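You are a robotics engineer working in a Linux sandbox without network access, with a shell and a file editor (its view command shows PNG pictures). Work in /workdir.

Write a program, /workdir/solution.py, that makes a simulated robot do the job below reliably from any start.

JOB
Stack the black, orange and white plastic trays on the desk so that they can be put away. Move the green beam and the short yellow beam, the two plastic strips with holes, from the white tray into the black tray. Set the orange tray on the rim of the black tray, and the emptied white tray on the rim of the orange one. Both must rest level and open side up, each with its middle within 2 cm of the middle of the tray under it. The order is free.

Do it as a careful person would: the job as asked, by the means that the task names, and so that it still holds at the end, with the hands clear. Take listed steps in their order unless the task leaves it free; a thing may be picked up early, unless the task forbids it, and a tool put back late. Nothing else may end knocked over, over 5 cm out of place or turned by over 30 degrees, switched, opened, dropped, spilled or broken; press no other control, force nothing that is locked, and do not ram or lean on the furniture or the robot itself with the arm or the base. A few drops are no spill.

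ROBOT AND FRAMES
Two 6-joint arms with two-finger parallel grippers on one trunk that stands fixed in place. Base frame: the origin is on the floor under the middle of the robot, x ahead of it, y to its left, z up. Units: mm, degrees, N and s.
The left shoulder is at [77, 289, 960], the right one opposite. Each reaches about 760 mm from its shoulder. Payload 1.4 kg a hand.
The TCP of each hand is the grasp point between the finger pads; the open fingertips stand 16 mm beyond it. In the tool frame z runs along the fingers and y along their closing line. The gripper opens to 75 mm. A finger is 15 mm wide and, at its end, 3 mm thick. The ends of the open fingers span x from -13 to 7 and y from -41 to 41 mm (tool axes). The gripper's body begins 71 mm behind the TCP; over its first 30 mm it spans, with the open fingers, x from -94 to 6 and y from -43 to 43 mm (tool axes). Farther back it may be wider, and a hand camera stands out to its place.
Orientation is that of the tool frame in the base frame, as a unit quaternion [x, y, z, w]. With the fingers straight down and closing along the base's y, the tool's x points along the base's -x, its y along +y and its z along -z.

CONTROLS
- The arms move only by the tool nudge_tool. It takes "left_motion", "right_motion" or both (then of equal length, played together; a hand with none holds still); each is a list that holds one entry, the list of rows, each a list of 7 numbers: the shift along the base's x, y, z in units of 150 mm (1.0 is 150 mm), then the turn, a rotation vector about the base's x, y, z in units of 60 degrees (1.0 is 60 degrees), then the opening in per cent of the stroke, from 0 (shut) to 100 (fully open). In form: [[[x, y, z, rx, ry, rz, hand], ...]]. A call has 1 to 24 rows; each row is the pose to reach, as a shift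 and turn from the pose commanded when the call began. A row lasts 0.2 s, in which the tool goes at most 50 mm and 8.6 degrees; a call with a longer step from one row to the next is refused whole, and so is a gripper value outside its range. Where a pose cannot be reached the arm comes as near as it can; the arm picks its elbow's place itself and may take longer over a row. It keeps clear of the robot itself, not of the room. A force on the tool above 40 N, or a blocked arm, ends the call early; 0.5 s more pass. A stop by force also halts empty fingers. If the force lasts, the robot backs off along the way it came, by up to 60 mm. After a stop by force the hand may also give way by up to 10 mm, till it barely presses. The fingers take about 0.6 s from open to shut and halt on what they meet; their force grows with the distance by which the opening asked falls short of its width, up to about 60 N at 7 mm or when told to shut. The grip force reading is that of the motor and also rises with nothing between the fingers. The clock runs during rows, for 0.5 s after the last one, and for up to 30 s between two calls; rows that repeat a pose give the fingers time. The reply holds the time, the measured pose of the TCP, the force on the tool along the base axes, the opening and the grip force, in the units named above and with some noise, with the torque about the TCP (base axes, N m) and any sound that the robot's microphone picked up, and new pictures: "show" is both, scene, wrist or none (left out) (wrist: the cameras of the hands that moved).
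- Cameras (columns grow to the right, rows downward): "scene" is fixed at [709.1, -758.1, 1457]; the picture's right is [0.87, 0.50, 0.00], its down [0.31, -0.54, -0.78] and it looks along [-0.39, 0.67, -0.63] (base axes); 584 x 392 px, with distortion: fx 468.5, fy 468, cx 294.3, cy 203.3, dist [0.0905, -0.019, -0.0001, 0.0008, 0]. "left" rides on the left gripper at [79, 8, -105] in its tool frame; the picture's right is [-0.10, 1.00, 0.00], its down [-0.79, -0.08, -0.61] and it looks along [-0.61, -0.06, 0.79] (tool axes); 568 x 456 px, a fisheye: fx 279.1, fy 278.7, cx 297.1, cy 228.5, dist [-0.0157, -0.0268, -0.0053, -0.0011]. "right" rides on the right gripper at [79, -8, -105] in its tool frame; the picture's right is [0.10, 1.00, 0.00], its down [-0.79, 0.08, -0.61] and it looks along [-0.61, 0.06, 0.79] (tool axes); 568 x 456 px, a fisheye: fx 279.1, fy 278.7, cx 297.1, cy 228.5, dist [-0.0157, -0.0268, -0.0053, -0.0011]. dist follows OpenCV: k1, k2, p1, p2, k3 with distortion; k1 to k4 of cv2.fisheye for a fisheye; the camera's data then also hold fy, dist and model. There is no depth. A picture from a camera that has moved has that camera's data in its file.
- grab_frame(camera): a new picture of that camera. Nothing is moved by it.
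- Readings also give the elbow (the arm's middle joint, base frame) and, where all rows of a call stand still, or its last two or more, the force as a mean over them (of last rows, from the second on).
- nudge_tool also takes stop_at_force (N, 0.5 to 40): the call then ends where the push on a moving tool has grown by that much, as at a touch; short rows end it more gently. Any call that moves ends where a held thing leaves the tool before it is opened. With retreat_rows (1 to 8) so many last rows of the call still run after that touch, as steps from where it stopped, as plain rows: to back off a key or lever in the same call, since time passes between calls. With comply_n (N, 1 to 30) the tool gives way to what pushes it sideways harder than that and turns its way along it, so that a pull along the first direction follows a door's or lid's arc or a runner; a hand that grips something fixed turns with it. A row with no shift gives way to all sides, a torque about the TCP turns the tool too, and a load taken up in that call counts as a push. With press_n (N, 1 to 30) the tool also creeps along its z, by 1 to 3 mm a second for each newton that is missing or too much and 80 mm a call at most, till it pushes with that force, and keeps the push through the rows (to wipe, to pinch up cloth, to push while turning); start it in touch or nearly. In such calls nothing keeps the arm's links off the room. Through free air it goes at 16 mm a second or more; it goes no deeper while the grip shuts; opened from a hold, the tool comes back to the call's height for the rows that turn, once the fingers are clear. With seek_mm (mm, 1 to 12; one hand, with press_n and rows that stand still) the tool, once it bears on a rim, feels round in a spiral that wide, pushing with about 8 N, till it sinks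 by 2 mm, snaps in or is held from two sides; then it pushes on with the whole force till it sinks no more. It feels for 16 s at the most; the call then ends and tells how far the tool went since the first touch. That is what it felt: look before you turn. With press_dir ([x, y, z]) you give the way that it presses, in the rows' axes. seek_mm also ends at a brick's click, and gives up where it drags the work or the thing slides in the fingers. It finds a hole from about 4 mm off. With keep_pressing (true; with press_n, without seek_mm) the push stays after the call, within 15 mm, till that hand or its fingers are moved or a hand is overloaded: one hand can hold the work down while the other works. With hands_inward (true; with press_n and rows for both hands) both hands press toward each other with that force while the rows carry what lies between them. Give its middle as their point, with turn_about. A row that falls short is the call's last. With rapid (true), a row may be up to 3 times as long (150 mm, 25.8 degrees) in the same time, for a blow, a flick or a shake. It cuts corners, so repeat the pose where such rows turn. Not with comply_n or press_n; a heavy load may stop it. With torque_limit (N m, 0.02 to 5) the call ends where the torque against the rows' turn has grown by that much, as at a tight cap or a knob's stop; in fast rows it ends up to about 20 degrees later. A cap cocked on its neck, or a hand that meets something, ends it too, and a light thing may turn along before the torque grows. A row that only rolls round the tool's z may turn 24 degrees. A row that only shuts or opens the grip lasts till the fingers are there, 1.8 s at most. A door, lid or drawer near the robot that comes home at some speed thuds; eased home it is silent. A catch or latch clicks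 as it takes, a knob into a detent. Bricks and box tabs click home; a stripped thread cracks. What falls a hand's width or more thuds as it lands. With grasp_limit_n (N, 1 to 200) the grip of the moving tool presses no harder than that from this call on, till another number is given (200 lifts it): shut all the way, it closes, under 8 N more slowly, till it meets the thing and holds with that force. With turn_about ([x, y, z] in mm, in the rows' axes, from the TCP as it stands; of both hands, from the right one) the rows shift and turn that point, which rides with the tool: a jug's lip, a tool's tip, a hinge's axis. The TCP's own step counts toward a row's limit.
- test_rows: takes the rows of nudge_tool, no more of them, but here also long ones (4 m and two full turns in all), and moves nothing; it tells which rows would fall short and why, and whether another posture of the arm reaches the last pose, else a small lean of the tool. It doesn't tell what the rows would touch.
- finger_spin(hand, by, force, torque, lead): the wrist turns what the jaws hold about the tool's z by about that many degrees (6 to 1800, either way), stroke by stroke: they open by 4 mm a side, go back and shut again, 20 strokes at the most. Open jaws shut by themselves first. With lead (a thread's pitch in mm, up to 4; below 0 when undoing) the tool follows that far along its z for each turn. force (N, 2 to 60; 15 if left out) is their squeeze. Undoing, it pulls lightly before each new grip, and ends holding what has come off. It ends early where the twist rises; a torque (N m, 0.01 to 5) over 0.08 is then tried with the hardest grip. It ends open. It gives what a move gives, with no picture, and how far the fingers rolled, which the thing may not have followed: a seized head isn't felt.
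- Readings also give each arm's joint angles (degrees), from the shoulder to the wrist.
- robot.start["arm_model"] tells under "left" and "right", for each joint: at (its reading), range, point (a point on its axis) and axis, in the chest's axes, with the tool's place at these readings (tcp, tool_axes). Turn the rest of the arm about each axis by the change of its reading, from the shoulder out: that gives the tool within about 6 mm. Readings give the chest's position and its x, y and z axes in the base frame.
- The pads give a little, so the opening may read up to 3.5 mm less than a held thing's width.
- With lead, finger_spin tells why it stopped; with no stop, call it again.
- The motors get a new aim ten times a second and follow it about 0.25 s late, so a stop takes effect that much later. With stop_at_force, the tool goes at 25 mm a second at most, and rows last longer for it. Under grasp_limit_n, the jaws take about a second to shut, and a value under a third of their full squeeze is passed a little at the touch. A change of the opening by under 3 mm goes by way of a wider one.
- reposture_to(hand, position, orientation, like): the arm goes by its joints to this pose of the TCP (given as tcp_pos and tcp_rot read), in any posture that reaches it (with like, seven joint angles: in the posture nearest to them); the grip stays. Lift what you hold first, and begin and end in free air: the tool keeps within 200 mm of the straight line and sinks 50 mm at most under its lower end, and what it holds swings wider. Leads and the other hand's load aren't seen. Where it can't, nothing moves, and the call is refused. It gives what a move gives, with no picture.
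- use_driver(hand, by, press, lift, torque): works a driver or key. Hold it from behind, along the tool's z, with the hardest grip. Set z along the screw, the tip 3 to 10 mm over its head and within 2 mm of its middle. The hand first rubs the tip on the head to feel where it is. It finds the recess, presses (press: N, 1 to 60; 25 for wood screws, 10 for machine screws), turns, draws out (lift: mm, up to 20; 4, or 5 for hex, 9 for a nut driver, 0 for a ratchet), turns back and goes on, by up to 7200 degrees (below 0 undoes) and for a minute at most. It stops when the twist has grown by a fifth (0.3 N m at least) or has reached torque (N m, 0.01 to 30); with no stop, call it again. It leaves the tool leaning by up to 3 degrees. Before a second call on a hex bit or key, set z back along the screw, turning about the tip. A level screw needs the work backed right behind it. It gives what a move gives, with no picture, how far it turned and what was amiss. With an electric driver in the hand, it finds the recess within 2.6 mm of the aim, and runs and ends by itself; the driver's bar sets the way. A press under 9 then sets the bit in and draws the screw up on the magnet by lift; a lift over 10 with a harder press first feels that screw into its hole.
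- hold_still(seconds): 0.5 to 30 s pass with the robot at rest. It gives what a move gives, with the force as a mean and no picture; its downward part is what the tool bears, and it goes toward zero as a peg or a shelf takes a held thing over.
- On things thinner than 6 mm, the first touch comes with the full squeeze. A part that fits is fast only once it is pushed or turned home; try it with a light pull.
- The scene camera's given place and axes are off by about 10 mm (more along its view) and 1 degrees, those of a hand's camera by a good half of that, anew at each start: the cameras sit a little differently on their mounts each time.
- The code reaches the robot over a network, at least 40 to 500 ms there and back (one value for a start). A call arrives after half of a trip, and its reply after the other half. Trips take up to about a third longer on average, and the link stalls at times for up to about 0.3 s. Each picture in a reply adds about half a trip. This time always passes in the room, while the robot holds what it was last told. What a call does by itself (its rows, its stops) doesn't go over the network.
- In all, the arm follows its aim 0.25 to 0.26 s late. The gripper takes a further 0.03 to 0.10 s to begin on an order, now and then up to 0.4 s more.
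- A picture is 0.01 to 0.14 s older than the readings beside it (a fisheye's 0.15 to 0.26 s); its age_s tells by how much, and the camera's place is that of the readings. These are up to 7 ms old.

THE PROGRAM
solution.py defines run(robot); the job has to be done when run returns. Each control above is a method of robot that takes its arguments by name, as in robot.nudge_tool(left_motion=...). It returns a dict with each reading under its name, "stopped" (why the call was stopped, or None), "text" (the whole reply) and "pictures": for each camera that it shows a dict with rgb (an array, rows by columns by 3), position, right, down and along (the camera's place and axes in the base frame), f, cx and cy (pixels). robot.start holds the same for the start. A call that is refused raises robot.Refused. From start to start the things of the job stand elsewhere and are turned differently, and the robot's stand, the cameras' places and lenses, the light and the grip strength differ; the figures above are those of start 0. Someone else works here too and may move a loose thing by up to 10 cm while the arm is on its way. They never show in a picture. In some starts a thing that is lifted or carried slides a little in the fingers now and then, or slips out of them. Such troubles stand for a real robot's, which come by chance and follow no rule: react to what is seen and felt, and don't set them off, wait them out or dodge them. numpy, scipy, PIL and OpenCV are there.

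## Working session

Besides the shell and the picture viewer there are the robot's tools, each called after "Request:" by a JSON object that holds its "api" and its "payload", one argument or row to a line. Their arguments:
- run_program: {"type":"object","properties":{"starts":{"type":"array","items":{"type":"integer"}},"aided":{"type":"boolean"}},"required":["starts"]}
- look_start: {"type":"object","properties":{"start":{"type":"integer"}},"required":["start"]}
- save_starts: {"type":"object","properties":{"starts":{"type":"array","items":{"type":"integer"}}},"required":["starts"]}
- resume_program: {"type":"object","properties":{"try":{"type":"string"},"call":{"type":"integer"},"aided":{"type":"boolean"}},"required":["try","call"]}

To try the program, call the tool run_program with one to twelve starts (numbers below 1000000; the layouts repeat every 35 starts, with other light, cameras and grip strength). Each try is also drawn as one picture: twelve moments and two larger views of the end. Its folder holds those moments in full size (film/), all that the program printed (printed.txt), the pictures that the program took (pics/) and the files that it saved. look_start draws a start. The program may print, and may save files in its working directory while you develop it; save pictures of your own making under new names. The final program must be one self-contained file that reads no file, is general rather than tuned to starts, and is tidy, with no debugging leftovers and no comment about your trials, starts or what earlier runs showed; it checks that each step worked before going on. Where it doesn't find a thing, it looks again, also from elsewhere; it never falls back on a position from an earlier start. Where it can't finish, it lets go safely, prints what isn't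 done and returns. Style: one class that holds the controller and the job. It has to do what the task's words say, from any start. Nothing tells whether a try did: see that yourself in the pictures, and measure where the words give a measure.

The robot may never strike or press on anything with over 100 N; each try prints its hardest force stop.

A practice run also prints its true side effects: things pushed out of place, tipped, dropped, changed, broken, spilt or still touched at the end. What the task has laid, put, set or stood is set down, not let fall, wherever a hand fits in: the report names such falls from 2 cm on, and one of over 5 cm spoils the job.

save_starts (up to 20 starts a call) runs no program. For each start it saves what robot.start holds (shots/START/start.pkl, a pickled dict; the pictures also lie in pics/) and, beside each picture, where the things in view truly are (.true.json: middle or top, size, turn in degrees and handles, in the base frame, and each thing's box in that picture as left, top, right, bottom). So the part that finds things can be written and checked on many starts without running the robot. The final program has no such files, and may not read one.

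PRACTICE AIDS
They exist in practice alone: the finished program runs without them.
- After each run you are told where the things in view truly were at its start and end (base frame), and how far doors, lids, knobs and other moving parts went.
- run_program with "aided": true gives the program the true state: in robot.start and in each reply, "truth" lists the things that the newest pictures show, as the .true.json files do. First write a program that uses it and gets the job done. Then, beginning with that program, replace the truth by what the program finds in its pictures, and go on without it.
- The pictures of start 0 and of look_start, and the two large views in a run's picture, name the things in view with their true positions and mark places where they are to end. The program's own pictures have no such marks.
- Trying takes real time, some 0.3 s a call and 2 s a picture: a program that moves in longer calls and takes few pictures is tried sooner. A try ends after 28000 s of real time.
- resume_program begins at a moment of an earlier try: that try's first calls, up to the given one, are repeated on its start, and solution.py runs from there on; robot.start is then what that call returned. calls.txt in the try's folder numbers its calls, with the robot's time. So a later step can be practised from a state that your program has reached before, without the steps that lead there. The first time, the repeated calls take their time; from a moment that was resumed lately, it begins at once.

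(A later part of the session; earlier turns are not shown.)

```bash
cd /workdir; cat build.sh; wc -l src/*.py; cat src/e_job.py
```

```text
#!/bin/bash
cd /workdir
cat src/a_head.py src/b_vision.py src/c_arm.py src/d0_class.py src/d_plan.py src/e_job.py > solution.py
[ "$1" = final ] || cat dev/tail.py >> solution.py
[ "$1" = drop ] && { echo "_WHAT='$2'.split(); _WHEN=($3)" >> solution.py; cat dev/drop.py >> solution.py; }
[ "$1" = with ] && cat dev/$2.py >> solution.py
python3 -m py_compile solution.py && wc -l solution.py
  148 src/a_head.py
  254 src/b_vision.py
  134 src/c_arm.py
  415 src/d0_class.py
  125 src/d_plan.py
  365 src/e_job.py
 1441 total
    # ------------------------------------------------------------ finding things

    def missing(self):
        return [colour for colour in (*TRAYS, *BEAM_LENGTH) if colour not in self.poses_of(colour)]

    def look_down(self, hand, points):
        """Take a hand's camera over these points, and look."""
        self.travel(hand, self.viewpoint(hand, points, 62, max(230, 1.3 * np.ptp(points, axis=0).max()))[0])
        return self.look(hand)

    def lookouts(self):
        """Views of the desk: from the fixed camera or where a thing was lost, then from ever other places."""
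        spots = [self.last_seen[colour] * [1, 1, 0] for colour in self.missing() if colour in self.last_seen]
        if not spots:
            yield self.look("scene")
            self.withdraw()
            yield self.look("scene")
        patch = grid([-110, 110], [-110, 110], [DESK, self.top() - TRAY_HEIGHT])
        areas = [spot + patch for spot in spots]
        if self.beams.keys() != BEAM_LENGTH.keys():      # a beam may lie hidden at the foot of a wall
            ring, outward = tray_outline(16)
            feet = ring - BEAM_WIDTH * outward + (TRAY_FLOOR + BEAM_WIDTH) * Z
            areas += [place(self.trays[colour], feet) for colour in TRAYS[::-1] if colour in self.trays]
        for points in areas + [spot + patch for spot in grid([500, 620], [-240, -60, 100, 320], [0])]:
            spot = points.mean(0)
            nearer, farther = HANDS if spot[1] > 90 else HANDS[::-1]
            for hand in [nearer] + [farther] * int(abs(spot[1]) < 150):
                view = self.look_down(hand, points)
                any(self.register(view, colour) for colour in self.nearest_trays(spot)[:2])
                yield view

    def survey(self):
        """Look for what is missing till all is found."""
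        for view in self.lookouts():
            self.find_ball(view)
            for colour in self.missing():
                (self.search_tray if colour in TRAYS else self.find_beam)(view, colour)
            if not self.missing():
                return
        raise LookupError("not found: " + ", ".join(map(name_of, self.missing())))

    def landmark(self, colour):
        """The tray by which a hand finds its way to a thing."""
        return colour if colour in TRAYS else self.holder(colour) or self.nearest_trays(self.beams[colour][:3, 3])[0]

    def inspect(self, hand, colour):
        """Measure a tray or a beam from above, and what lies round it."""
        tray = self.landmark(colour)
        loose, points = colour != tray and not self.holder(colour), place(self.trays[tray], tray_shell(10))
        if colour != tray and not loose:
            back = grid([-20, 0, 20], np.linspace(-5, 5, 8), [BEAM_WIDTH])
            points = np.vstack([points, place(self.beams[colour], back)])
        view = self.look_down(hand, points)
        if not self.register(view, tray, anew=True):
            self.lose(tray, "is not where it was")
        for other, frame in self.trays.items():
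            near = PILED < norm(frame[:2, 3] - self.trays[tray][:2, 3]) < 330
            frame = self.refit(view, other, 12) if near and tilt_of(frame) < 1 and not self.covered(other) else None
            if frame is not None:
                self.set_tray(other, frame)
        self.find_ball(view)
        if loose:
            points = np.vstack([grid([-70, 70], [-70, 70], [TRAY_HEIGHT]), beam_axis(colour)])
            view = self.look_down(hand, place(self.beams[colour], points))
            self.register(view, tray)
        for beam in [beam for beam in self.beams if self.landmark(beam) == tray and not self.covered(tray)]:
            if not self.find_beam(view, beam) and beam == colour:
                self.lose(beam, "is not where it was")

    # ------------------------------------------------------------ handling

    def prepare(self, plan, colour, *goal):
        """Choose the hand for which a step is planned best, measure the thing and plan anew; returns hand and grip."""
        hand = min(HANDS, key=lambda hand: plan(hand, colour, *goal)[1])
        self.inspect(hand, colour)
        grip = plan(hand, colour, *goal)[0]
        if self.strain(hand, self.poses_of(colour)[colour] @ grip) > OUT_OF_REACH:
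            self.lose(colour, f"is out of the {hand} arm's reach")
        return hand, grip

    def hover_height(self, hand, grip, least=50.0):
        """How far over a grip the hand stops, so that its camera looks down on the thing."""
        return max(least, HOVER_EYE - (grip @ self.arms[hand].mount)[2, 3])

    def descend(self, hand, goal, height, look):
        """Go down from this height to goal(0); wherever the camera is high enough, look and correct the way."""
        for stop, tolerance in [(height, 6)] + [(20, 4)] * int(HOVER_EYE - height + 20 > LOW_EYE):
            if stop < height:
                self.move(hand, goal(height - 10), goal(stop), pace=0.5)
            for _ in range(3):
                if not look(self.look(hand)) and stop == height:
                    raise RuntimeError("a thing is not where it was")
                miss = step_between(self.tool(hand), goal(stop))
                if norm(miss[:3]) > 40 or norm(miss[3:]) > 15:
                    raise RuntimeError("a thing has been moved")
                if abs(miss[:3] @ goal(stop)[:3, 1]) < tolerance and norm(miss[:3]) < 2 * tolerance:
                    break
                self.move(hand, goal(stop), pace=0.5)
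        self.move(hand, goal(stop - 10), goal(0), pace=0.45, touching=True)

    def hover(self, hand, colour, grip, opening):
        """Take the fingers over a grip on a thing."""
        self.travel(hand, self.poses_of(colour)[colour] @ raised(grip, self.hover_height(hand, grip)), opening)

    def come_down(self, hand, colour, grip):
        """Go down to the grip over which the fingers hover."""
        poses, tray = self.poses_of(colour), self.landmark(colour)

        def look(view):
            return self.register(view, tray) | (colour != tray and self.find_beam(view, colour))

        self.descend(hand, lambda height: poses[colour] @ raised(grip, height), self.hover_height(hand, grip), look)

    def grasp(self, hand, colour, grip):
        """Come down round a thing and shut the fingers on it."""
        arm, poses = self.arms[hand], self.poses_of(colour)
        self.come_down(hand, colour, grip)
        opening, (least, most) = arm.opening, WALL_GRIP if colour in TRAYS else BEAM_GRIP
        self.set_opening(hand, 0)
        if not least < arm.width < most:
            self.set_opening(hand, opening)
            raise RuntimeError(f"the fingers have missed the {name_of(colour)}")
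        if colour in TRAYS:
            self.homes.setdefault(colour, poses[colour])
        else:
            grip = pose(grip[:3, 3] * [1, 0, 1], pointing(*pointing_angles(grip)[:2]))
        arm.load = SimpleNamespace(colour=colour, grip=grip, least_width=least,
                                   former=poses.pop(colour), taken_at=arm.reading)

    def release(self, hand, frame):
        """Let go of what the hand has set down at this pose, and draw the hand out."""
        arm = self.arms[hand]
        colour, arm.load = arm.load.colour, None
        self.poses_of(colour)[colour] = frame
        self.set_opening(hand, TRAY_RELEASE if colour in TRAYS else BEAM_RELEASE)
        self.rise(hand)

    def carry_height(self, colour):
        """The height at which a held thing's underside clears the rims of the other trays."""
        return self.rim_height() + (TRAY_CLEARANCE - TRAY_HEIGHT if colour in TRAYS else BEAM_CLEARANCE)

    def lift(self, hand):
        """Raise or lower the load to the height at which it is carried."""
        load = self.arms[hand].load
        underside = tray_shell() if load.colour in TRAYS else beam_axis(load.colour) * [1, 1, 0]
        lowest = place(self.tool(hand) @ np.linalg.inv(load.grip), underside)[:, 2].min()
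        self.move(hand, raised(self.tool(hand), self.carry_height(load.colour) - lowest), pace=0.6)

    def put_back(self, hand):
        """Set a held thing down where it was taken from, or on whatever it meets there."""
        arm = self.arms[hand]
        load = arm.load
        goal = pose(load.taken_at[:3, 3] + arm.shift, load.taken_at[:3, :3] @ arm.twist)
        if norm(goal[:2, 3] - self.tool(hand)[:2, 3]) > 12:
            self.lift(hand)
            height = max(self.carry_height(load.colour) - load.former[2, 3], 0)
            self.move(hand, raised(goal, height), pace=0.7, pivot=np.linalg.inv(load.grip)[:3, 3])
        try:
            self.move(hand, goal, pace=0.4, touching=True)
        finally:
            if arm.load:
                self.release(hand, load.former)

    def withdraw(self):
        """Set down what is held and park both arms; one that is hemmed in has another turn after the other."""
        for hand in 2 * sorted(HANDS, key=lambda hand: bool(self.arms[hand].load)):
            try:
                if self.arms[hand].load:
                    self.put_back(hand)
                self.park(hand)
            except (RuntimeError, self.robot.Refused) as trouble:
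                print(trouble)

    # ------------------------------------------------------------ the beams

    def lay_beam(self, hand, colour):
        """Carry the held beam over the black tray and lay it on the floor, clear of the walls and the other beam."""
        grip = self.arms[hand].load.grip
        height = self.hover_height(hand, raised(grip, 20), TRAY_HEIGHT - TRAY_FLOOR + BEAM_CLEARANCE)

        def goal(over):
            return raised(self.beam_goals(hand, colour, grip, numbers[None])[0][0] @ grip, over)

        self.lift(hand)
        for _ in range(3):
            planned = self.trays["black"]
            numbers, _ = cheapest(self.random, lambda tries: self.beam_goals(hand, colour, grip, tries)[1],
                                  -BEAM_GOAL_RANGE, BEAM_GOAL_RANGE)
            over = goal(max(height, self.carry_height(colour) - DESK - TRAY_FLOOR))
            self.make_way(hand, over)
            self.move(hand, over, pivot=np.linalg.inv(grip)[:3, 3])
            self.register(self.look(hand), "black")
            if norm(self.trays["black"][:3, 3] - planned[:3, 3]) < 1:
                break
        self.descend(hand, goal, height, lambda view: self.register(view, "black"))
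        self.release(hand, goal(0) @ np.linalg.inv(grip))

    def draw_out(self, hand, colour):
        """Free a beam that lies against something: press the shut fingers on its back and open them.

        The lower finger drags the beam along, while the other one keeps a tray's wall from following."""
        touch, free = self.plan_draw(hand, colour)
        beside = pose(7 * free + 12 * Z) @ touch
        self.hover(hand, colour, beside, 0)
        self.come_down(hand, colour, beside)
        self.move(hand, *(self.beams[colour] @ raised(touch, [12, 0])), pace=0.25, touching=True)
        self.set_opening(hand, 36)
        self.beams[colour] = self.beams[colour] @ pose(18 * free)
        self.rise(hand)

    def move_beam(self, colour):
        """Lay a beam in the black tray and look where it lies; one that the fingers cannot get round is freed first."""
        hand, grip = self.prepare(self.plan_beam, colour)
        tool = self.beams[colour] @ grip
        hemmed = max(self.crowding(tool, opening, [colour]) for opening in (BEAM_OPENING, BEAM_RELEASE, BEAM_WIDTH))
        if hemmed > 6:
            return self.draw_out(hand, colour)
        self.hover(hand, colour, grip, BEAM_OPENING)
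        self.grasp(hand, colour, grip)
        self.lay_beam(hand, colour)
        self.inspect(hand, colour)

    # ------------------------------------------------------------ the trays

    def tray_goal(self, hand, colour, under, grip):
        """The best pose in which a tray that is held with this grip can be set down."""
        goals, costs = self.tray_goals(hand, colour, under, grip, np.arange(-180.0, 180.0))
        return goals[costs.argmin()]

    def watch(self, hand, under, goal, grip, held=None):
        """Set the other hand's camera on the tray on which this hand is to set another, if there is room for it."""
        other = OTHER[hand]
        shells = np.vstack([place(frame, tray_shell(8)) for frame in (self.trays[under], raised(goal, 20))])
        balls = self.swept(hand, [self.tool(hand), raised(goal @ grip, 60), goal @ grip])
        viewpoint, cost = self.viewpoint(other, shells, 40, 300, balls)
        if cost > 14 and held is None:
            self.park(other)
            return False
        self.travel(other, viewpoint, polite=False)
        view = self.look(other)
        if not self.register(view, under, held=held):
            self.lose(under, "is not where it was")
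        self.check_seat(view, under, held)
        return True

    def check_seat(self, view, colour, held=None):
        """Measure the tray on which this one belongs; give up the step if it does not sit well on it any more."""
        under = dict(STACK).get(colour)
        tray = self.refit(view, under, 6, held) if under else None
        if tray is not None:
            self.set_tray(under, tray, alone=True)
            if not self.rests_on(colour, under):
                raise RuntimeError(f"the {colour} tray has shifted on the {under} one")

    def set_tray_on(self, hand, colour, under, watched):
        """Carry the held tray over another and lower it on to the rim, led by the other hand's camera."""
        load = self.arms[hand].load
        seat = np.linalg.inv(self.trays[under]) @ self.tray_goal(hand, colour, under, load.grip)
        self.lift(hand)
        heights = [self.carry_height(colour) - self.trays[under][2, 3] - TRAY_HEIGHT]
        for _ in range(10):
            self.move(hand, *(raised(self.trays[under] @ seat @ load.grip, height) for height in heights),
                      pace=1.0 if heights[0] > 25 else 0.4, pivot=np.linalg.inv(load.grip)[:3, 3],
                      touching=heights[-1] < 0)
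            guess = self.tool(hand) @ np.linalg.inv(load.grip)
            watched = watched or self.watch(hand, under, self.trays[under] @ seat, load.grip, guess)
            view = self.look(OTHER[hand])
            fit = self.sight(view, colour, guess, [doubt(guess, 12, 6, 3, 4), doubt(guess, 25, 15, 12, 10)])
            if not fit:
                raise RuntimeError(f"the {colour} tray is not to be seen in the hand")
            self.follow(view, under, fit.pose)
            held, goal = fit.pose.copy(), self.trays[under] @ seat
            gap, tilt = held[2, 3] - goal[2, 3], tilt_of(held)
            rests = heights[-1] < 0 and abs(gap) < 12 and tilt < 3.5
            if rests:                         # the rim's height tells the distance better than the picture does
                held[:3, 3] = at_height(view, held[:3, 3] - view.camera[:3, 3], goal[2, 3])
            load.grip, aside = np.linalg.inv(held) @ self.tool(hand), norm(held[:2, 3] - goal[:2, 3])
            if rests and aside < 6.5:
                self.release(hand, level_pose(held[:3, 3], yaw_of(held)))
                return
            if aside > 15 or tilt > 5:
                heights = [22]
            elif rests:
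                heights = [8, -5]
            else:
                heights = [10] if aside > 5 or tilt > 2 or gap > 18 else [-5]
        raise RuntimeError(f"the {colour} tray does not come to rest on the {under} one")

    def stack(self, colour, under):
        """Set a tray on the rim of another, and measure both once the hand is clear."""
        hand, grip = self.prepare(self.plan_tray, colour, under)
        self.hover(hand, colour, grip, TRAY_OPENING)
        watched = self.watch(hand, under, self.tray_goal(hand, colour, under, grip), grip)
        self.grasp(hand, colour, grip)
        self.set_tray_on(hand, colour, under, watched)
        self.park(hand)
        view = self.look(OTHER[hand])
        tray = self.refit(view, colour, 6)
        if tray is None:
            self.lose(colour, "is not where it was set")
        self.set_tray(colour, tray, alone=True)
        self.follow(view, under)
        self.check_seat(view, under)

    def set_aside(self, colour):
        """Take a tray off the pile and set it down where it stood at first."""
        if colour not in self.homes:
            raise LookupError(f"no place is known for the {colour} tray, which is in the way")
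        hand, grip = self.prepare(self.plan_tray, colour, None)
        self.hover(hand, colour, grip, TRAY_OPENING)
        self.grasp(hand, colour, grip)
        load = self.arms[hand].load
        load.former = self.tray_goal(hand, colour, None, load.grip)
        load.taken_at = self.as_read(hand, load.former @ load.grip)
        self.put_back(hand)

    # ------------------------------------------------------------ the job

    def left_to_do(self):
        """What is not done, in words."""
        return ([f"the {colour} beam is not in the black tray" for colour in BEAM_LENGTH if not self.put_away(colour)]
                + [f"the {colour} tray is not on the {under} one" for colour, under in STACK
                   if not self.rests_on(colour, under)])

    def next_step(self):
        """Do the first step that is not done, or first clear what lies in its way."""
        beams = [colour for colour in BEAM_LENGTH if not self.put_away(colour)]
        if beams:
            needed = "black", self.holder(beams[0]) or "black"
            in_the_way = [self.pile(tray)[0] for tray in needed if self.covered(tray)]
            return self.set_aside(in_the_way[0]) if in_the_way else self.move_beam(beams[0])
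        colour, under = next(pair for pair in STACK if not self.rests_on(*pair))
        in_the_way = [self.pile(tray)[0] for tray in (colour, under)
                      if self.covered(tray) and self.pile(tray)[0] != colour]
        return self.set_aside(in_the_way[0]) if in_the_way else self.stack(colour, under)

    def run(self):
        """Do step after step till nothing is left or no way is seen; then clear the hands and report."""
        for _ in range(MOST_STEPS):
            try:
                if self.missing():
                    self.survey()
                if not self.arms["right"].known:
                    self.inspect("right", "black")
                if not self.left_to_do():
                    break
                self.next_step()
                for arm in self.arms.values():
                    arm.setbacks.clear()
            except (RuntimeError, ValueError, self.robot.Refused) as trouble:
                print(trouble)
                for hand, arm in self.arms.items():
                    arm.setbacks.append(self.tool(hand))
                self.withdraw()
                if any(arm.load for arm in self.arms.values()):
                    break
            except LookupError as trouble:
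                print(trouble)
                break
        self.withdraw()
        print("; ".join(self.left_to_do()) or "done")


def run(robot):
    TrayStacker(robot).run()
```

```bash
cd /workdir; cat src/a_head.py src/d0_class.py src/d_plan.py
```

```text
"""Move two beams into the black tray and stack the orange and the white tray on it.

Lengths are in mm and angles in degrees. A pose is a 4 x 4 matrix in the robot's base frame.
"""
import functools
import itertools
from types import SimpleNamespace

import cv2
import numpy as np
from scipy.spatial.transform import Rotation

DESK = 740.0                                  # height of the desk top
TRAY_HALF = np.array([95.0, 65.0])            # a tray's pose is that of the middle of its underside
TRAY_HEIGHT, TRAY_CORNER, TRAY_WALL, TRAY_FLOOR = 40.0, 12.0, 2.5, 4.0
ROUNDING = 1.0                                # of a tray's edges
BEAM_LENGTH = {"green": 109.0, "yellow": 49.0}
BEAM_WIDTH = 10.0
STROKE = 75.0                                 # the gripper's widest opening
BALL_RADIUS = 26.0
TRAY_GRIP_HEIGHT = 31.0                       # of the TCP over a held tray's underside
TRAY_OPENING, TRAY_RELEASE, BEAM_OPENING, BEAM_RELEASE = 36.0, 26.0, 32.0, 22.0
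WALL_GRIP, BEAM_GRIP = (1.0, 6.0), (5.5, 10.5)   # openings between which the fingers hold a thing
TRAY_CLEARANCE, BEAM_CLEARANCE = 28.0, 16.0   # of a carried thing over the rims
CENTRED, ALLOWED = 11.0, 19.0                 # offsets of stacked trays: wanted, and borne once a third is on top
PILED = 110.0                                 # trays whose middles are nearer than this lie one on the other
LEANING = 7.5                                 # a tray tilted by more than this leans on something
LOW_EYE, HOVER_EYE = 100.0, 135.0             # a hand camera's height over a thing: least useful, and wanted
BEAM_GOAL_RANGE = np.array([75.0, 45.0, 180.0, 15.0, 10.0])
DESK_AREA = np.array([[330.0, 780.0], [-480.0, 580.0]])   # x and y within which things are sought
GOOD_FIT = {"white": 0.58, "orange": 0.5, "black": 0.52}
FAIR_FIT = {"white": 0.42, "orange": 0.38, "black": 0.38}
# Pixels by which blur and shade shift the outer rim, the foot and the far and near inner rim in a picture.
EDGE_BLEED = {"white": (-1.1, 0.4, -0.4, -0.5), "orange": (0.3, 0.6, 0.4, -0.7), "black": (0.8, 1.2, 0.2, -0.9)}
ARM_GAP = 100.0                               # kept between the arms
OUT_OF_REACH = 80.0                           # the strain of a pose that an arm cannot take
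MOST_STEPS = 24
STACK = (("orange", "black"), ("white", "orange"))
TRAYS = ("black", "orange", "white")
HANDS = ("left", "right")
OTHER = {"left": "right", "right": "left"}
JOINT_LAG = np.array([[-0.2, -0.8, -0.65, -0.38, -0.3, -0.35], [0.2, 0.8, 0.25, 0.38, 0.3, 0.35]])
X, Y, Z = np.eye(3)
FLIP = np.diag([-1.0, 1.0, -1.0, 1.0])


def name_of(colour):
    return f"{colour} tray" if colour in TRAYS else f"{colour} beam"


# ---------------------------------------------------------------- geometry

def turn(vector):
    """Rotation matrices for rotation vectors in degrees."""
    vector = np.asarray(vector, float)
    return Rotation.from_rotvec(vector.reshape(-1, 3), degrees=True).as_matrix().reshape(vector.shape + (3,))


def turn_of(rotation):
    """Rotation vectors in degrees for rotation matrices."""
    return Rotation.from_matrix(rotation.reshape(-1, 3, 3)).as_rotvec(degrees=True).reshape(rotation.shape[:-1])


def pose(position, rotation=np.eye(3)):
    position = np.asarray(position, float)
    result = np.zeros(np.broadcast_shapes(position.shape[:-1], rotation.shape[:-2]) + (4, 4))
    result[..., :3, :3], result[..., :3, 3], result[..., 3, 3] = rotation, position, 1.0
    return result


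def level_pose(position, yaw):
    return pose(position, turn(np.multiply.outer(yaw, Z)))


def place(frame, points):
    """Points given in a frame (or in each of many frames), in the base frame."""
    return np.asarray(points, float) @ np.swapaxes(frame[..., :3, :3], -1, -2) + frame[..., None, :3, 3]


def into(frame, points):
    """Points of the base frame, in another frame."""
    return (points - frame[:3, 3]) @ frame[:3, :3]


def moved(frame, step):
    """A frame after a step: a shift (3 numbers) and a turn about its own origin (3 numbers)."""
    return pose(frame[..., :3, 3] + step[..., :3], turn(step[..., 3:]) @ frame[..., :3, :3])


def step_between(start, end):
    """The step that takes one frame to another."""
    rotation = end[..., :3, :3] @ np.swapaxes(start[..., :3, :3], -1, -2)
    return np.concatenate([end[..., :3, 3] - start[..., :3, 3], turn_of(rotation)], -1)


def yaw_of(frame):
    return np.degrees(np.arctan2(frame[..., 1, 0], frame[..., 0, 0]))


def yaw_near(frame, other):
    """The yaw of a thing that looks the same from both ends: the one nearer to another frame's."""
    return yaw_of(other) + (yaw_of(frame) - yaw_of(other) + 90) % 180 - 90


def tilt_of(frame):
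    return np.degrees(np.arccos(np.clip(frame[..., 2, 2], -1, 1)))


def norm(vector):
    return np.linalg.norm(vector, axis=-1)


def unit(vector):
    return vector / (norm(vector)[..., None] + 1e-9)


def grid(*axes):
    """All combinations of these coordinates, one in each row."""
    return np.stack(np.meshgrid(*axes, indexing="ij"), -1).reshape(-1, len(axes)).astype(float)


@functools.lru_cache
def tray_outline(count):
    """Evenly spaced points round a tray, seen from above, and their outward normals."""
    angles = np.radians(grid(range(0, 360, 90), np.linspace(0, 90, 7)))
    normals = np.c_[np.cos(angles.sum(1)), np.sin(angles.sum(1))]
    corners = np.sign(np.c_[np.cos(angles[:, 0] + 0.7), np.sin(angles[:, 0] + 0.7)]) * (TRAY_HALF - TRAY_CORNER)
    ring = np.c_[corners + TRAY_CORNER * normals, normals]
    ring = np.vstack([ring, ring[:1]])
    length = np.r_[0, np.cumsum(norm(np.diff(ring[:, :2], axis=0)))]
    at = (np.arange(count) + 0.5) / count * length[-1]
    ring = np.stack([np.interp(at, length, column) for column in ring.T], 1)
    return np.c_[ring[:, :2], np.zeros(count)], unit(np.c_[ring[:, 2:], np.zeros(count)])


def tray_shell(count=48):
    """Points round a tray's foot and rim."""
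    ring = tray_outline(count)[0]
    return np.vstack([ring, ring + TRAY_HEIGHT * Z])


def hand_parts(opening):
    """The corners of both fingers and of the gripper's body in the tool frame."""
    finger = np.array([[7, 0, 16], [7, 2.5, 16], [-5, 0, 16], [-15, 0, 6], [7, 7.5, -12], [7, 23, -46],
                       [7, 25, -62], [7, 0, -62], [-55, 0, -62], [-55, 25, -62]]) + opening / 2 * Y
    return [finger, finger * [1, -1, 1], grid([7, -94], [-45, 0, 45], [-66, -100])]


class TrayStacker:
    """Drives both arms, keeps track of the things on the desk and does the job.

    A step that goes wrong raises RuntimeError; the job then lets go, looks anew and goes on from what it sees."""

    def __init__(self, robot):
        self.robot = robot
        self.random = np.random.default_rng(0)
        self.trays, self.beams, self.ball = {}, {}, None
        self.last_seen = {}                   # where the things that have been lost were last
        self.homes = {}                       # where the trays that have been lifted stood on the desk
        self.arms = {hand: make_arm(robot.start, hand) for hand in HANDS}
        self.read(robot.start)
        for hand, arm in self.arms.items():
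            view = make_view(robot.start["pictures"][hand])
            arm.command, arm.opening, arm.lag = arm.reading, STROKE, JOINT_LAG.copy()
            arm.twist, arm.shift, arm.known = np.eye(3), np.zeros(3), False
            arm.stated_mount = np.linalg.inv(arm.reading) @ view.camera
            arm.finger_looks, arm.setbacks, arm.load = [], [], None
            self.calibrate(hand, view)

    # ------------------------------------------------------------ what is known

    def rim_height(self):
        """The height of the highest rim; a tray that is held or lost counts as lying on top."""
        rims = [place(tray, tray_shell())[:, 2].max() for tray in self.trays.values()]
        return max(rims, default=DESK) + TRAY_HEIGHT * (len(TRAYS) - len(rims))

    def top(self):
        """The height of the highest thing on the desk."""
        return max(DESK + 2 * BALL_RADIUS, self.rim_height())

    def poses_of(self, colour):
        return self.trays if colour in TRAYS else self.beams

    def nearest_trays(self, point):
        return sorted(self.trays, key=lambda colour: norm(self.trays[colour][:2, 3] - point[:2]))

    def holder(self, colour):
        """The tray in which a beam lies; None if it lies elsewhere."""
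        for name, tray in self.trays.items():
            local = into(tray, self.beams[colour][:3, 3])
            if outside_tray(local) < 0 and abs(local[2] - TRAY_FLOOR) < 12:
                return name
        return None

    def put_away(self, colour):
        """Whether a beam lies in the black tray with both its ends."""
        return (colour in self.beams and self.holder(colour) == "black"
                and outside_tray(into(self.trays["black"], place(self.beams[colour], beam_axis(colour)))).max() < 0)

    def pile(self, colour):
        """A tray and those over and under it, from the top down."""
        near = [name for name, tray in self.trays.items() if norm(tray[:2, 3] - self.trays[colour][:2, 3]) < PILED]
        return sorted(near, key=lambda name: -self.trays[name][2, 3])

    def seat_height(self, colour, point):
        """The height at which a level tray stands that is seen at this point: on the desk or on another's rim."""
        return max([DESK] + [tray[2, 3] + TRAY_HEIGHT for name, tray in self.trays.items() if name != colour
                             and norm(tray[:2, 3] - point[:2]) < PILED and tray[2, 3] < point[2] - 5])

    def covered(self, colour):
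        """Whether another tray lies on this one."""
        return self.trays[self.pile(colour)[0]][2, 3] > self.trays[colour][2, 3] + 8

    def rests_on(self, colour, under):
        """Whether a tray stands level and centred on the rim of another."""
        if colour not in self.trays or under not in self.trays:
            return False
        offset = into(self.trays[under], self.trays[colour][:3, 3])
        return (norm(offset[:2]) < (ALLOWED if self.covered(colour) else CENTRED)
                and abs(offset[2] - TRAY_HEIGHT) < 8 and tilt_of(self.trays[colour]) < 4)

    def set_tray(self, colour, tray, alone=False):
        """Note a tray's pose; the beams in it go along, and the rest of its pile unless it has moved alone."""
        change = tray @ np.linalg.inv(self.trays[colour])
        names = [colour] if alone or tilt_of(change) > 0.1 or abs(change[2, 3]) > 1 else self.pile(colour)
        for beam in self.beams:
            if self.holder(beam) in names:
                self.beams[beam] = change @ self.beams[beam]
        for name in names:
            self.trays[name] = change @ self.trays[name]

    def lose(self, colour, why):
        """Forget where a thing is, so that it is sought again, and give up the step."""
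        if colour in self.poses_of(colour):
            self.last_seen[colour] = self.poses_of(colour).pop(colour)[:3, 3]
        raise RuntimeError(f"the {name_of(colour)} {why}")

    # ------------------------------------------------------------ moving

    def read(self, reply):
        for hand, arm in self.arms.items():
            arm.reading = pose(reply[f"{hand}_tcp_pos"], Rotation.from_quat(reply[f"{hand}_tcp_rot"]).as_matrix())
            arm.width = reply[f"{hand}_grip_width"]

    def tool(self, hand):
        """The hand's true pose: its reading with the error that the camera has shown."""
        arm = self.arms[hand]
        return pose(arm.reading[:3, 3] + arm.shift, arm.reading[:3, :3] @ arm.twist)

    def as_read(self, hand, tools):
        """What the hand would read at these true poses."""
        arm = self.arms[hand]
        return pose(tools[..., :3, 3] - arm.shift, tools[..., :3, :3] @ arm.twist.T)

    def play(self, hand, commands):
        """Send commanded poses to an arm, in rows and calls of the allowed length."""
        arm = self.arms[hand]
        rows, last = [], arm.command
        for command in commands:
            step = step_between(last, command)
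            count = int(max(norm(step[:3]) / 45, norm(step[3:]) / 7)) + 1
            rows += [moved(last, step * (i + 1) / count) for i in range(count)]
            last = command
        for part in np.array_split(np.array(rows), -(-len(rows) // 24)):
            steps = step_between(arm.command, part) / [150, 150, 150, 60, 60, 60]
            motion = np.c_[steps, np.full(len(part), 100 * arm.opening / STROKE)].tolist()
            before = self.tool(hand)
            reply = self.robot.nudge_tool(**{f"{hand}_motion": [motion]})
            self.read(reply)
            short = norm(step_between(arm.reading, part[-1]) / [25, 25, 25, 6, 6, 6]) > 1 and norm(steps).max() > 1e-3
            hindered = reply["stopped"] or short and "out of reach" in reply["text"]
            arm.command = arm.reading if hindered else part[-1]
            self.check_grip(hand, before)
            if hindered:
                raise RuntimeError(f"the {hand} arm did not get there: {reply['stopped'] or 'out of reach'}")

    def check_grip(self, hand, before):
        """Give up the step if the hand has lost its load since it was at this pose."""
        arm = self.arms[hand]
        if arm.load and arm.width < arm.load.least_width:
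            load, arm.load = arm.load, None
            self.last_seen[load.colour] = ((before + self.tool(hand)) / 2 @ np.linalg.inv(load.grip))[:3, 3]
            self.lose(load.colour, "has slipped out of the fingers")

    def move(self, hand, *goals, pace=1.0, pivot=np.zeros(3), touching=False):
        """Go through these true poses, a point of the tool in straight lines, leading each joint by its friction."""
        arm = self.arms[hand]
        path = [self.tool(hand)]
        for goal in goals:
            ends = np.array([np.r_[place(tool, [pivot])[0], pointing_angles(tool)] for tool in (path[-1], goal)])
            change = ends[1] - ends[0]
            count = int(max(norm(change[:3]) / 26, norm(change[3:]) / 5.2) / pace) + 2
            shares = np.arange(1, count + 1) / count
            for at in ends[0] + np.outer(shares - 0.08 * np.sin(2 * np.pi * shares), change):
                rotation = pointing(*at[3:])
                path.append(pose(at[:3] - rotation @ pivot, rotation))
        joints = np.clip(joints_for(arm, self.as_read(hand, np.array(path)))[0], *(arm.limits + [2, -2]).T)
        lead = joints_for(arm, arm.command)[0] - joints[0]
        aims = []
        for before, after in zip(joints, joints[1:]):
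            lead = np.clip(lead + 8 * (after - before), *arm.lag)
            aims.append(after + lead)
        self.play(hand, arm_chain(arm, np.array(aims + aims[-1:]))[0])
        if not touching:
            self.check_arrival(hand, joints[-1], lead)

    def check_arrival(self, hand, joints, lead):
        """Learn the joints' friction from a small miss of these angles; give up the step at a large one."""
        arm = self.arms[hand]
        reached = joints_for(arm, arm.reading)[0]
< truncated lines 311-448 >
...     if fit and (fit.score > GOOD_FIT[colour] or norm(fit.pose[:2, 3] - guess[:2, 3]) < 3 * shift):
            return level_pose([*fit.pose[:2, 3], guess[2, 3]], yaw_near(fit.pose, guess))
        return None

    def follow(self, view, colour, held=None):
        """Note it if a watched tray has shifted; give up the step if its place is in view and it is not there."""
        guess, tray = self.trays[colour], self.refit(view, colour, 3, held)
        if tray is None:
            if tray_score(self.behind(view, colour, guess, held), colour, guess[None], 72, 1)[1][0] > 0.28:
                self.lose(colour, "is not where it was")
        elif norm(tray[:3, 3] - guess[:3, 3]) > 4:
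            self.set_tray(colour, tray, alone=True)

    def search_tray(self, view, colour):
        """Look for a tray all over the desk and, if it has been lost, also on and against the others."""
        spots = grid(np.arange(*DESK_AREA[0], 12), np.arange(*DESK_AREA[1], 12), [DESK])
        around = project(view, spots[:, None] + grid([-60, 0, 60], [-60, 0, 60], [20]))
        spots = spots[sample(view.colours[colour] & (view.hidden == 0), around).sum(1) > 1.5]
        tilt, slide = (2.5, 8) if view.hand else (0.7, 30)
        level = doubt(None, 15, 6, tilt, 10, slide=slide * view.camera[:3, 2])
        trials = [(level_seeds(spots), level)]
        for tray in self.trays.values() if colour in self.last_seen else ():
            trials.append((level_seeds(tray[:3, 3] + grid(*[np.arange(-72, 73, 12)] * 2, [TRAY_HEIGHT])), level))
            trials.append((leaning_seeds(tray), doubt(None, 15, 20, 10, 10)))
        fits = [fit_tray(view, colour, seeds[seen_from_above(view, seeds)], None, doubts) for seeds, doubts in trials]
        fits = [fit for fit in fits if fit and fit.score > GOOD_FIT[colour] and fit.in_view > 0.45
                and seen_from_above(view, fit.pose) and on_desk(fit.pose[:3, 3])]
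        if fits:
            tray = max(fits, key=lambda fit: fit.score - 0.04 * (tilt_of(fit.pose) > LEANING)).pose
            if tilt_of(tray) < LEANING or colour not in self.last_seen:
                height = self.seat_height(colour, tray[:3, 3]) if colour in self.last_seen else DESK
                tray = level_pose(at_height(view, tray[:3, 3] - view.camera[:3, 3], height), yaw_of(tray))
            self.trays[colour] = tray

    def find_beam(self, view, colour):
        """Find a beam that lies in a tray or on the desk; returns whether it was found."""
        length, best = BEAM_LENGTH[colour], None
        floors = sorted(self.trays.values(), key=lambda tray: -tray[2, 3])
        for sights in blobs(view, colour):
            for tray in floors + [None]:
                floor = DESK if tray is None else tray[2, 3] + TRAY_FLOOR
                points = at_height(view, sights, floor + BEAM_WIDTH / 2)
                if tray is None or outside_tray(into(tray, points.mean(0))) < 0:
                    break
            flat = points[:, :2] - points[:, :2].mean(0)
            along = np.r_[np.linalg.eigh(flat.T @ flat)[1][:, 1], 0]
            across = np.cross(Z, along)
            ends, sides = np.percentile(points @ along, [0.5, 99.5]), np.percentile(points @ across, [3, 97])
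            parallax = BEAM_WIDTH * 0.8 * abs(sights.mean(0) @ np.c_[along, across]) / -sights[:, 2].mean()
            blur = 1.5 * norm(points.mean(0) - view.camera[:3, 3]) / view.focal[0]
            seen, width = np.r_[np.diff(ends), np.diff(sides)] - parallax - blur
            middle = ends.mean() * along + sides.mean() * across + floor * Z
            if not (0.4 * length < seen < length + 20 and -3 < width < 17 and seen > 1.8 * width and on_desk(middle)):
                continue
            if width < 6:                     # a wall hides its near side
                middle -= across * np.sign(sights.mean(0) @ across) * (BEAM_WIDTH - width) / 2
            if colour in self.beams and seen < length - 6:
                slack = (length - seen) / 2
                middle += along * np.clip((self.beams[colour][:3, 3] - middle) @ along, -slack, slack)
            misfit = abs(seen - length) / length + abs(width - BEAM_WIDTH) / 20
            if best is None or misfit < best[0]:
                heading = np.degrees(np.arctan2(along[1], along[0]))
                former = yaw_of(self.beams[colour]) if colour in self.beams else 0.0
                best = misfit, level_pose(middle, former + (heading - former + 90) % 180 - 90)
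        if best:
            self.beams[colour] = best[1]
        return best is not None

    def find_ball(self, view):
        """Note the red ball, which rolls off at a touch, if it is in full view."""
        for sights in blobs(view, "red"):
            middle = at_height(view, sights.mean(0), DESK + BALL_RADIUS)
            radius = np.sqrt(len(sights) / np.pi) / view.focal[0] * norm(middle - view.camera[:3, 3])
            if 0.75 < radius / BALL_RADIUS < 1.4 and on_desk(middle + 60 * Y):
                self.ball = middle

    def viewpoint(self, hand, points, elevation, distance, balls=None):
        """A pose from which the hand's camera sees these points, and its cost.

        The balls enclose the other arm on its way, from where it is now to where it is to work."""
        arm, now, top = self.arms[hand], self.tool(hand), self.top()
        middle = points.mean(0)
        radial = np.degrees(np.arctan2(*(middle - arm.base)[1::-1]))

        def poses(numbers):
            bearing, steep, away, aside, lean = numbers.T
            eye = middle - away[:, None] * (turn(np.outer(bearing, Z)) @ turn(np.outer(steep, Y)))[..., 0]
            rotation = pointing(bearing + aside, lean)
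            return pose(eye - rotation @ arm.mount[:3, 3], rotation)

        def cost(numbers):
            tools = poses(numbers)
            pixels = project(arm.outlook, place(np.linalg.inv(tools), points))
            eyes = place(tools, [arm.mount[:3, 3]])
            hidden = [screened(tray, eyes, points) for tray in self.trays.values()]
            total = 25 * np.max([sample(arm.outlook.hidden, pixels, 1.0), *hidden], 0).mean(1)
            total += lack(-norm(pixels - arm.outlook.centre).max(1), -190, 40)
            total += ((numbers[:, 1] - elevation) / 12) ** 2 + ((numbers[:, 2] - distance) / 60) ** 2
            total += self.strain(hand, tools) + lack(tools[:, 2, 3], top + 45, 8) + lack(-tools[:, 0, 3], -660, 20)
            total += (np.abs(yaw_of(tools @ FLIP) - yaw_of(now @ FLIP)) / 120) ** 2
            if balls is not None:
                total += lack(self.gap_to(balls, hand, tools), ARM_GAP, 12)
                for share in (0.35, 0.7):
                    passed = moved(now, share * step_between(now, tools))
                    total += lack(self.gap_to((balls[0][:12], balls[1][:12]), hand, passed), 0.75 * ARM_GAP, 10)
                sights, offsets = points - eyes, balls[0][-12:] - eyes
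                depth = np.clip(offsets @ np.swapaxes(unit(sights), 1, 2), 0, norm(sights)[:, None])
                miss = norm(offsets[:, :, None] - depth[..., None] * unit(sights)[:, None])
                total += 8 * (miss < 0.8 * balls[1][-12:, None]).any(1).mean(1)
            return total

        low, high = [radial - 100, 22, 190, -35, 0], [radial + 100, 85, 480, 35, 50]
        numbers, total = cheapest(self.random, cost, low, high, 1500)
        return poses(numbers[None])[0], total


    # ------------------------------------------------------------ planning

    def strain(self, hand, tools, rise=0.0):
        """Cost of tool poses near the end of the arm's reach or of a joint's range.

        Once a step has failed twice, so do poses cost at which it was given up: it is then tried in another way."""
        arm = self.arms[hand]
        joints, stretch = joints_for(arm, self.as_read(hand, tools))
        room = np.minimum(joints - arm.limits[:, 0], arm.limits[:, 1] - joints)[..., [1, 3, 4, 5]]
        cost = lack(stretch, 50, 25) + lack(stretch, 20, 3) + (lack(room, 14, 8) + lack(room, 6, 1.2)).sum(-1)
        for failed in arm.setbacks[1:][-4:]:
            cost = cost + 4 * np.exp(-np.square((tools - failed) / [0.5, 0.5, 0.5, 200]).sum((-1, -2)))
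        return np.maximum(cost, self.strain(hand, raised(tools, rise))) if rise else cost

    def crowding(self, tools, opening, without=()):
        """Cost of tool poses at which the hand comes near the things on the desk."""
        probes, radii = hand_probes(opening)
        points = place(tools, probes)
        gaps = [np.where(radii > 0, points[..., 2] - DESK - 8, np.inf)]
        gaps += [gap_to_walls(tray, points) for colour, tray in self.trays.items() if colour not in without]
        for colour, beam in self.beams.items():
            if colour not in without:
                gaps.append(norm(points[..., None, :] - place(beam, beam_axis(colour))).min(-1) - BEAM_WIDTH / 2)
        if self.ball is not None:
            gaps.append(norm(points - self.ball) - BALL_RADIUS - 15)
        gap = (np.min(gaps, 0) - radii).min(-1)
        return lack(gap, 15, 8) + lack(gap, 7, 2)

    def tray_grips(self, numbers):
        """Tool poses in a tray's frame: which wall and way round, lean, place along the wall."""
        choice, lean, share = np.minimum(numbers[:, 0], 7.9).astype(int), numbers[:, 1], numbers[:, 2]
        wall = 90.0 * (choice // 2)
        heading = wall + np.where(choice % 2, 90, -90)
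        across, along = TRAY_HALF[choice // 2 % 2], TRAY_HALF[1 - choice // 2 % 2]
        back = share * (along - 36)
        position = ((across - TRAY_WALL / 2)[:, None] * turn(np.outer(wall, Z))[..., 0]
                    - back[:, None] * turn(np.outer(heading, Z))[..., 0] + TRAY_GRIP_HEIGHT * Z)
        return pose(position, pointing(heading, lean)), (lean / 25) ** 2 + (back / 35) ** 2 + (across - 65) / 60

    def tray_goals(self, hand, colour, under, grips, turns):
        """Poses of a tray on the rim of another, turned against it so that it bridges the opening, and their cost.

        With none under it, the tray goes back to where it stood on the desk."""
        if under is None:
            goals = self.homes[colour] @ level_pose(np.zeros(3), 180 * np.round(turns / 180))
            return goals, self.strain(hand, goals @ grips, 100) + self.crowding(goals @ grips, TRAY_RELEASE)
        goals = self.trays[under] @ level_pose(TRAY_HEIGHT * Z, turns)
        crossing = 90 - np.abs(turns % 180 - 90)
        return goals, self.strain(hand, goals @ grips, 25) + lack(crossing, 90, 55) + lack(crossing, 32, 4)

    def plan_tray(self, hand, colour, under):
        """The best grip of this hand on a tray that is to go on another, and its cost."""
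        tray = self.trays[colour]

        def cost(numbers):
            grips, awkward = self.tray_grips(numbers)
            goals, at_goal = self.tray_goals(hand, colour, under, grips, numbers[:, 3])
            tools = tray @ grips
            swing = np.abs(yaw_of(goals @ grips @ FLIP) - yaw_of(tools @ FLIP)) / 100
            across = (goals[:, 1, 3] - tray[1, 3]) * np.sign(self.arms[hand].base[1]) > 100
            return (awkward + at_goal + swing ** 2 + 4 * across
                    + self.strain(hand, tools, 90) + self.crowding(tools, TRAY_OPENING))

        numbers, total = cheapest(self.random, cost, [0, 0, 0, -180], [8, 46, 1, 180])
        return self.tray_grips(numbers[None])[0][0], total

    def beam_grips(self, colour, numbers):
        """Tool poses in a beam's frame: way round, lean, lean to the side, place along the beam."""
        heading, lean, side, back = 180.0 * (numbers[:, 0] > 1), numbers[:, 1], numbers[:, 2], numbers[:, 3]
        rotation = pointing(heading, lean, side)
        back = back * (BEAM_LENGTH[colour] / 2 - 14)
        position = -back[:, None] * turn(np.outer(heading, Z))[..., 0] - rotation @ [1, 0, 11]
        tips = place(pose(position, rotation), grid([7, -5], [-8, 8], [16]))
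        grips = raised(pose(position, rotation), 2 - tips[..., 2].min(-1))
        return grips, (lean / 25) ** 2 + (side / 8) ** 2 + (back / 25) ** 2

    def beam_goals(self, hand, colour, grips, numbers):
        """Poses of a beam in the black tray (x, y, turn, roll, pitch), and their cost."""
        tray = self.trays["black"]
        goals = tray @ level_pose(np.c_[numbers[:, :2], np.full(len(numbers), TRAY_FLOOR)], numbers[:, 2])
        goals = goals @ pose(np.zeros(3), turn(np.c_[numbers[:, 3:5], np.zeros(len(numbers))]))
        axis = place(goals, beam_axis(colour))
        goals = raised(goals, tray[2, 3] + TRAY_FLOOR + BEAM_WIDTH / 2 - axis[..., 2].min(-1))
        room = -outside_tray(into(tray, axis)).max(-1) - TRAY_WALL - BEAM_WIDTH / 2
        for other, beam in self.beams.items():
            if other != colour:
                apart = norm(axis[..., None, :] - place(beam, beam_axis(other))).min((-1, -2))
                room = np.minimum(room, apart - BEAM_WIDTH)
        tools = goals @ grips
        return goals, (self.strain(hand, tools, 55) + self.crowding(tools, BEAM_RELEASE, [colour])
                       + lack(room, 22, 12) + lack(room, 9, 2) + (numbers[:, 3] / 12) ** 2 + (numbers[:, 4] / 5) ** 2)

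    def plan_beam(self, hand, colour):
        """The best grip of this hand on a beam that is to go into the black tray, and its cost."""
        def cost(numbers):
            grips, awkward = self.beam_grips(colour, numbers)
            seated, _ = self.beam_grips(colour, numbers * (np.arange(numbers.shape[1]) != 2))
            tools = self.beams[colour] @ grips
            return (awkward + self.beam_goals(hand, colour, seated, numbers[:, 4:])[1]
                    + self.strain(hand, tools, 75) + self.crowding(tools, BEAM_OPENING, [colour]))

        low, high = [0, 0, -16, 0, *-BEAM_GOAL_RANGE], [2, 42, 16, 1, *BEAM_GOAL_RANGE]
        numbers, total = cheapest(self.random, cost, low, high, 8000)
        return self.beam_grips(colour, numbers[None])[0][0], total

    def plan_draw(self, hand, colour):
        """Where the shut fingers best press on a beam, and the free side, to which they lean; both in its frame."""
        def hindrance(side):
            tools = self.beams[colour] @ pose(np.outer([6, 12, 20], side) + 20 * Z, pointing(0, 0))
            return self.crowding(tools, 0, [colour]).sum()

        def touches(numbers):
            sides = numbers[:, 2] * np.where(numbers[:, 0] > 1, free[1], -free[1])
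            grips, awkward = self.beam_grips(colour, np.c_[numbers[:, :2], sides, numbers[:, 3]])
            return raised(grips, BEAM_WIDTH - 6), awkward

        def cost(numbers):
            touch, awkward = touches(numbers)
            tools = self.beams[colour] @ pose(3 * free) @ touch
            return awkward + self.strain(hand, tools, 75) + self.crowding(tools, 0, [colour])

        free = min((Y, -Y), key=hindrance)
        numbers, _ = cheapest(self.random, cost, [0, 0, 10, 0], [2, 42, 16, 0.5])
        return touches(numbers[None])[0][0], free
```

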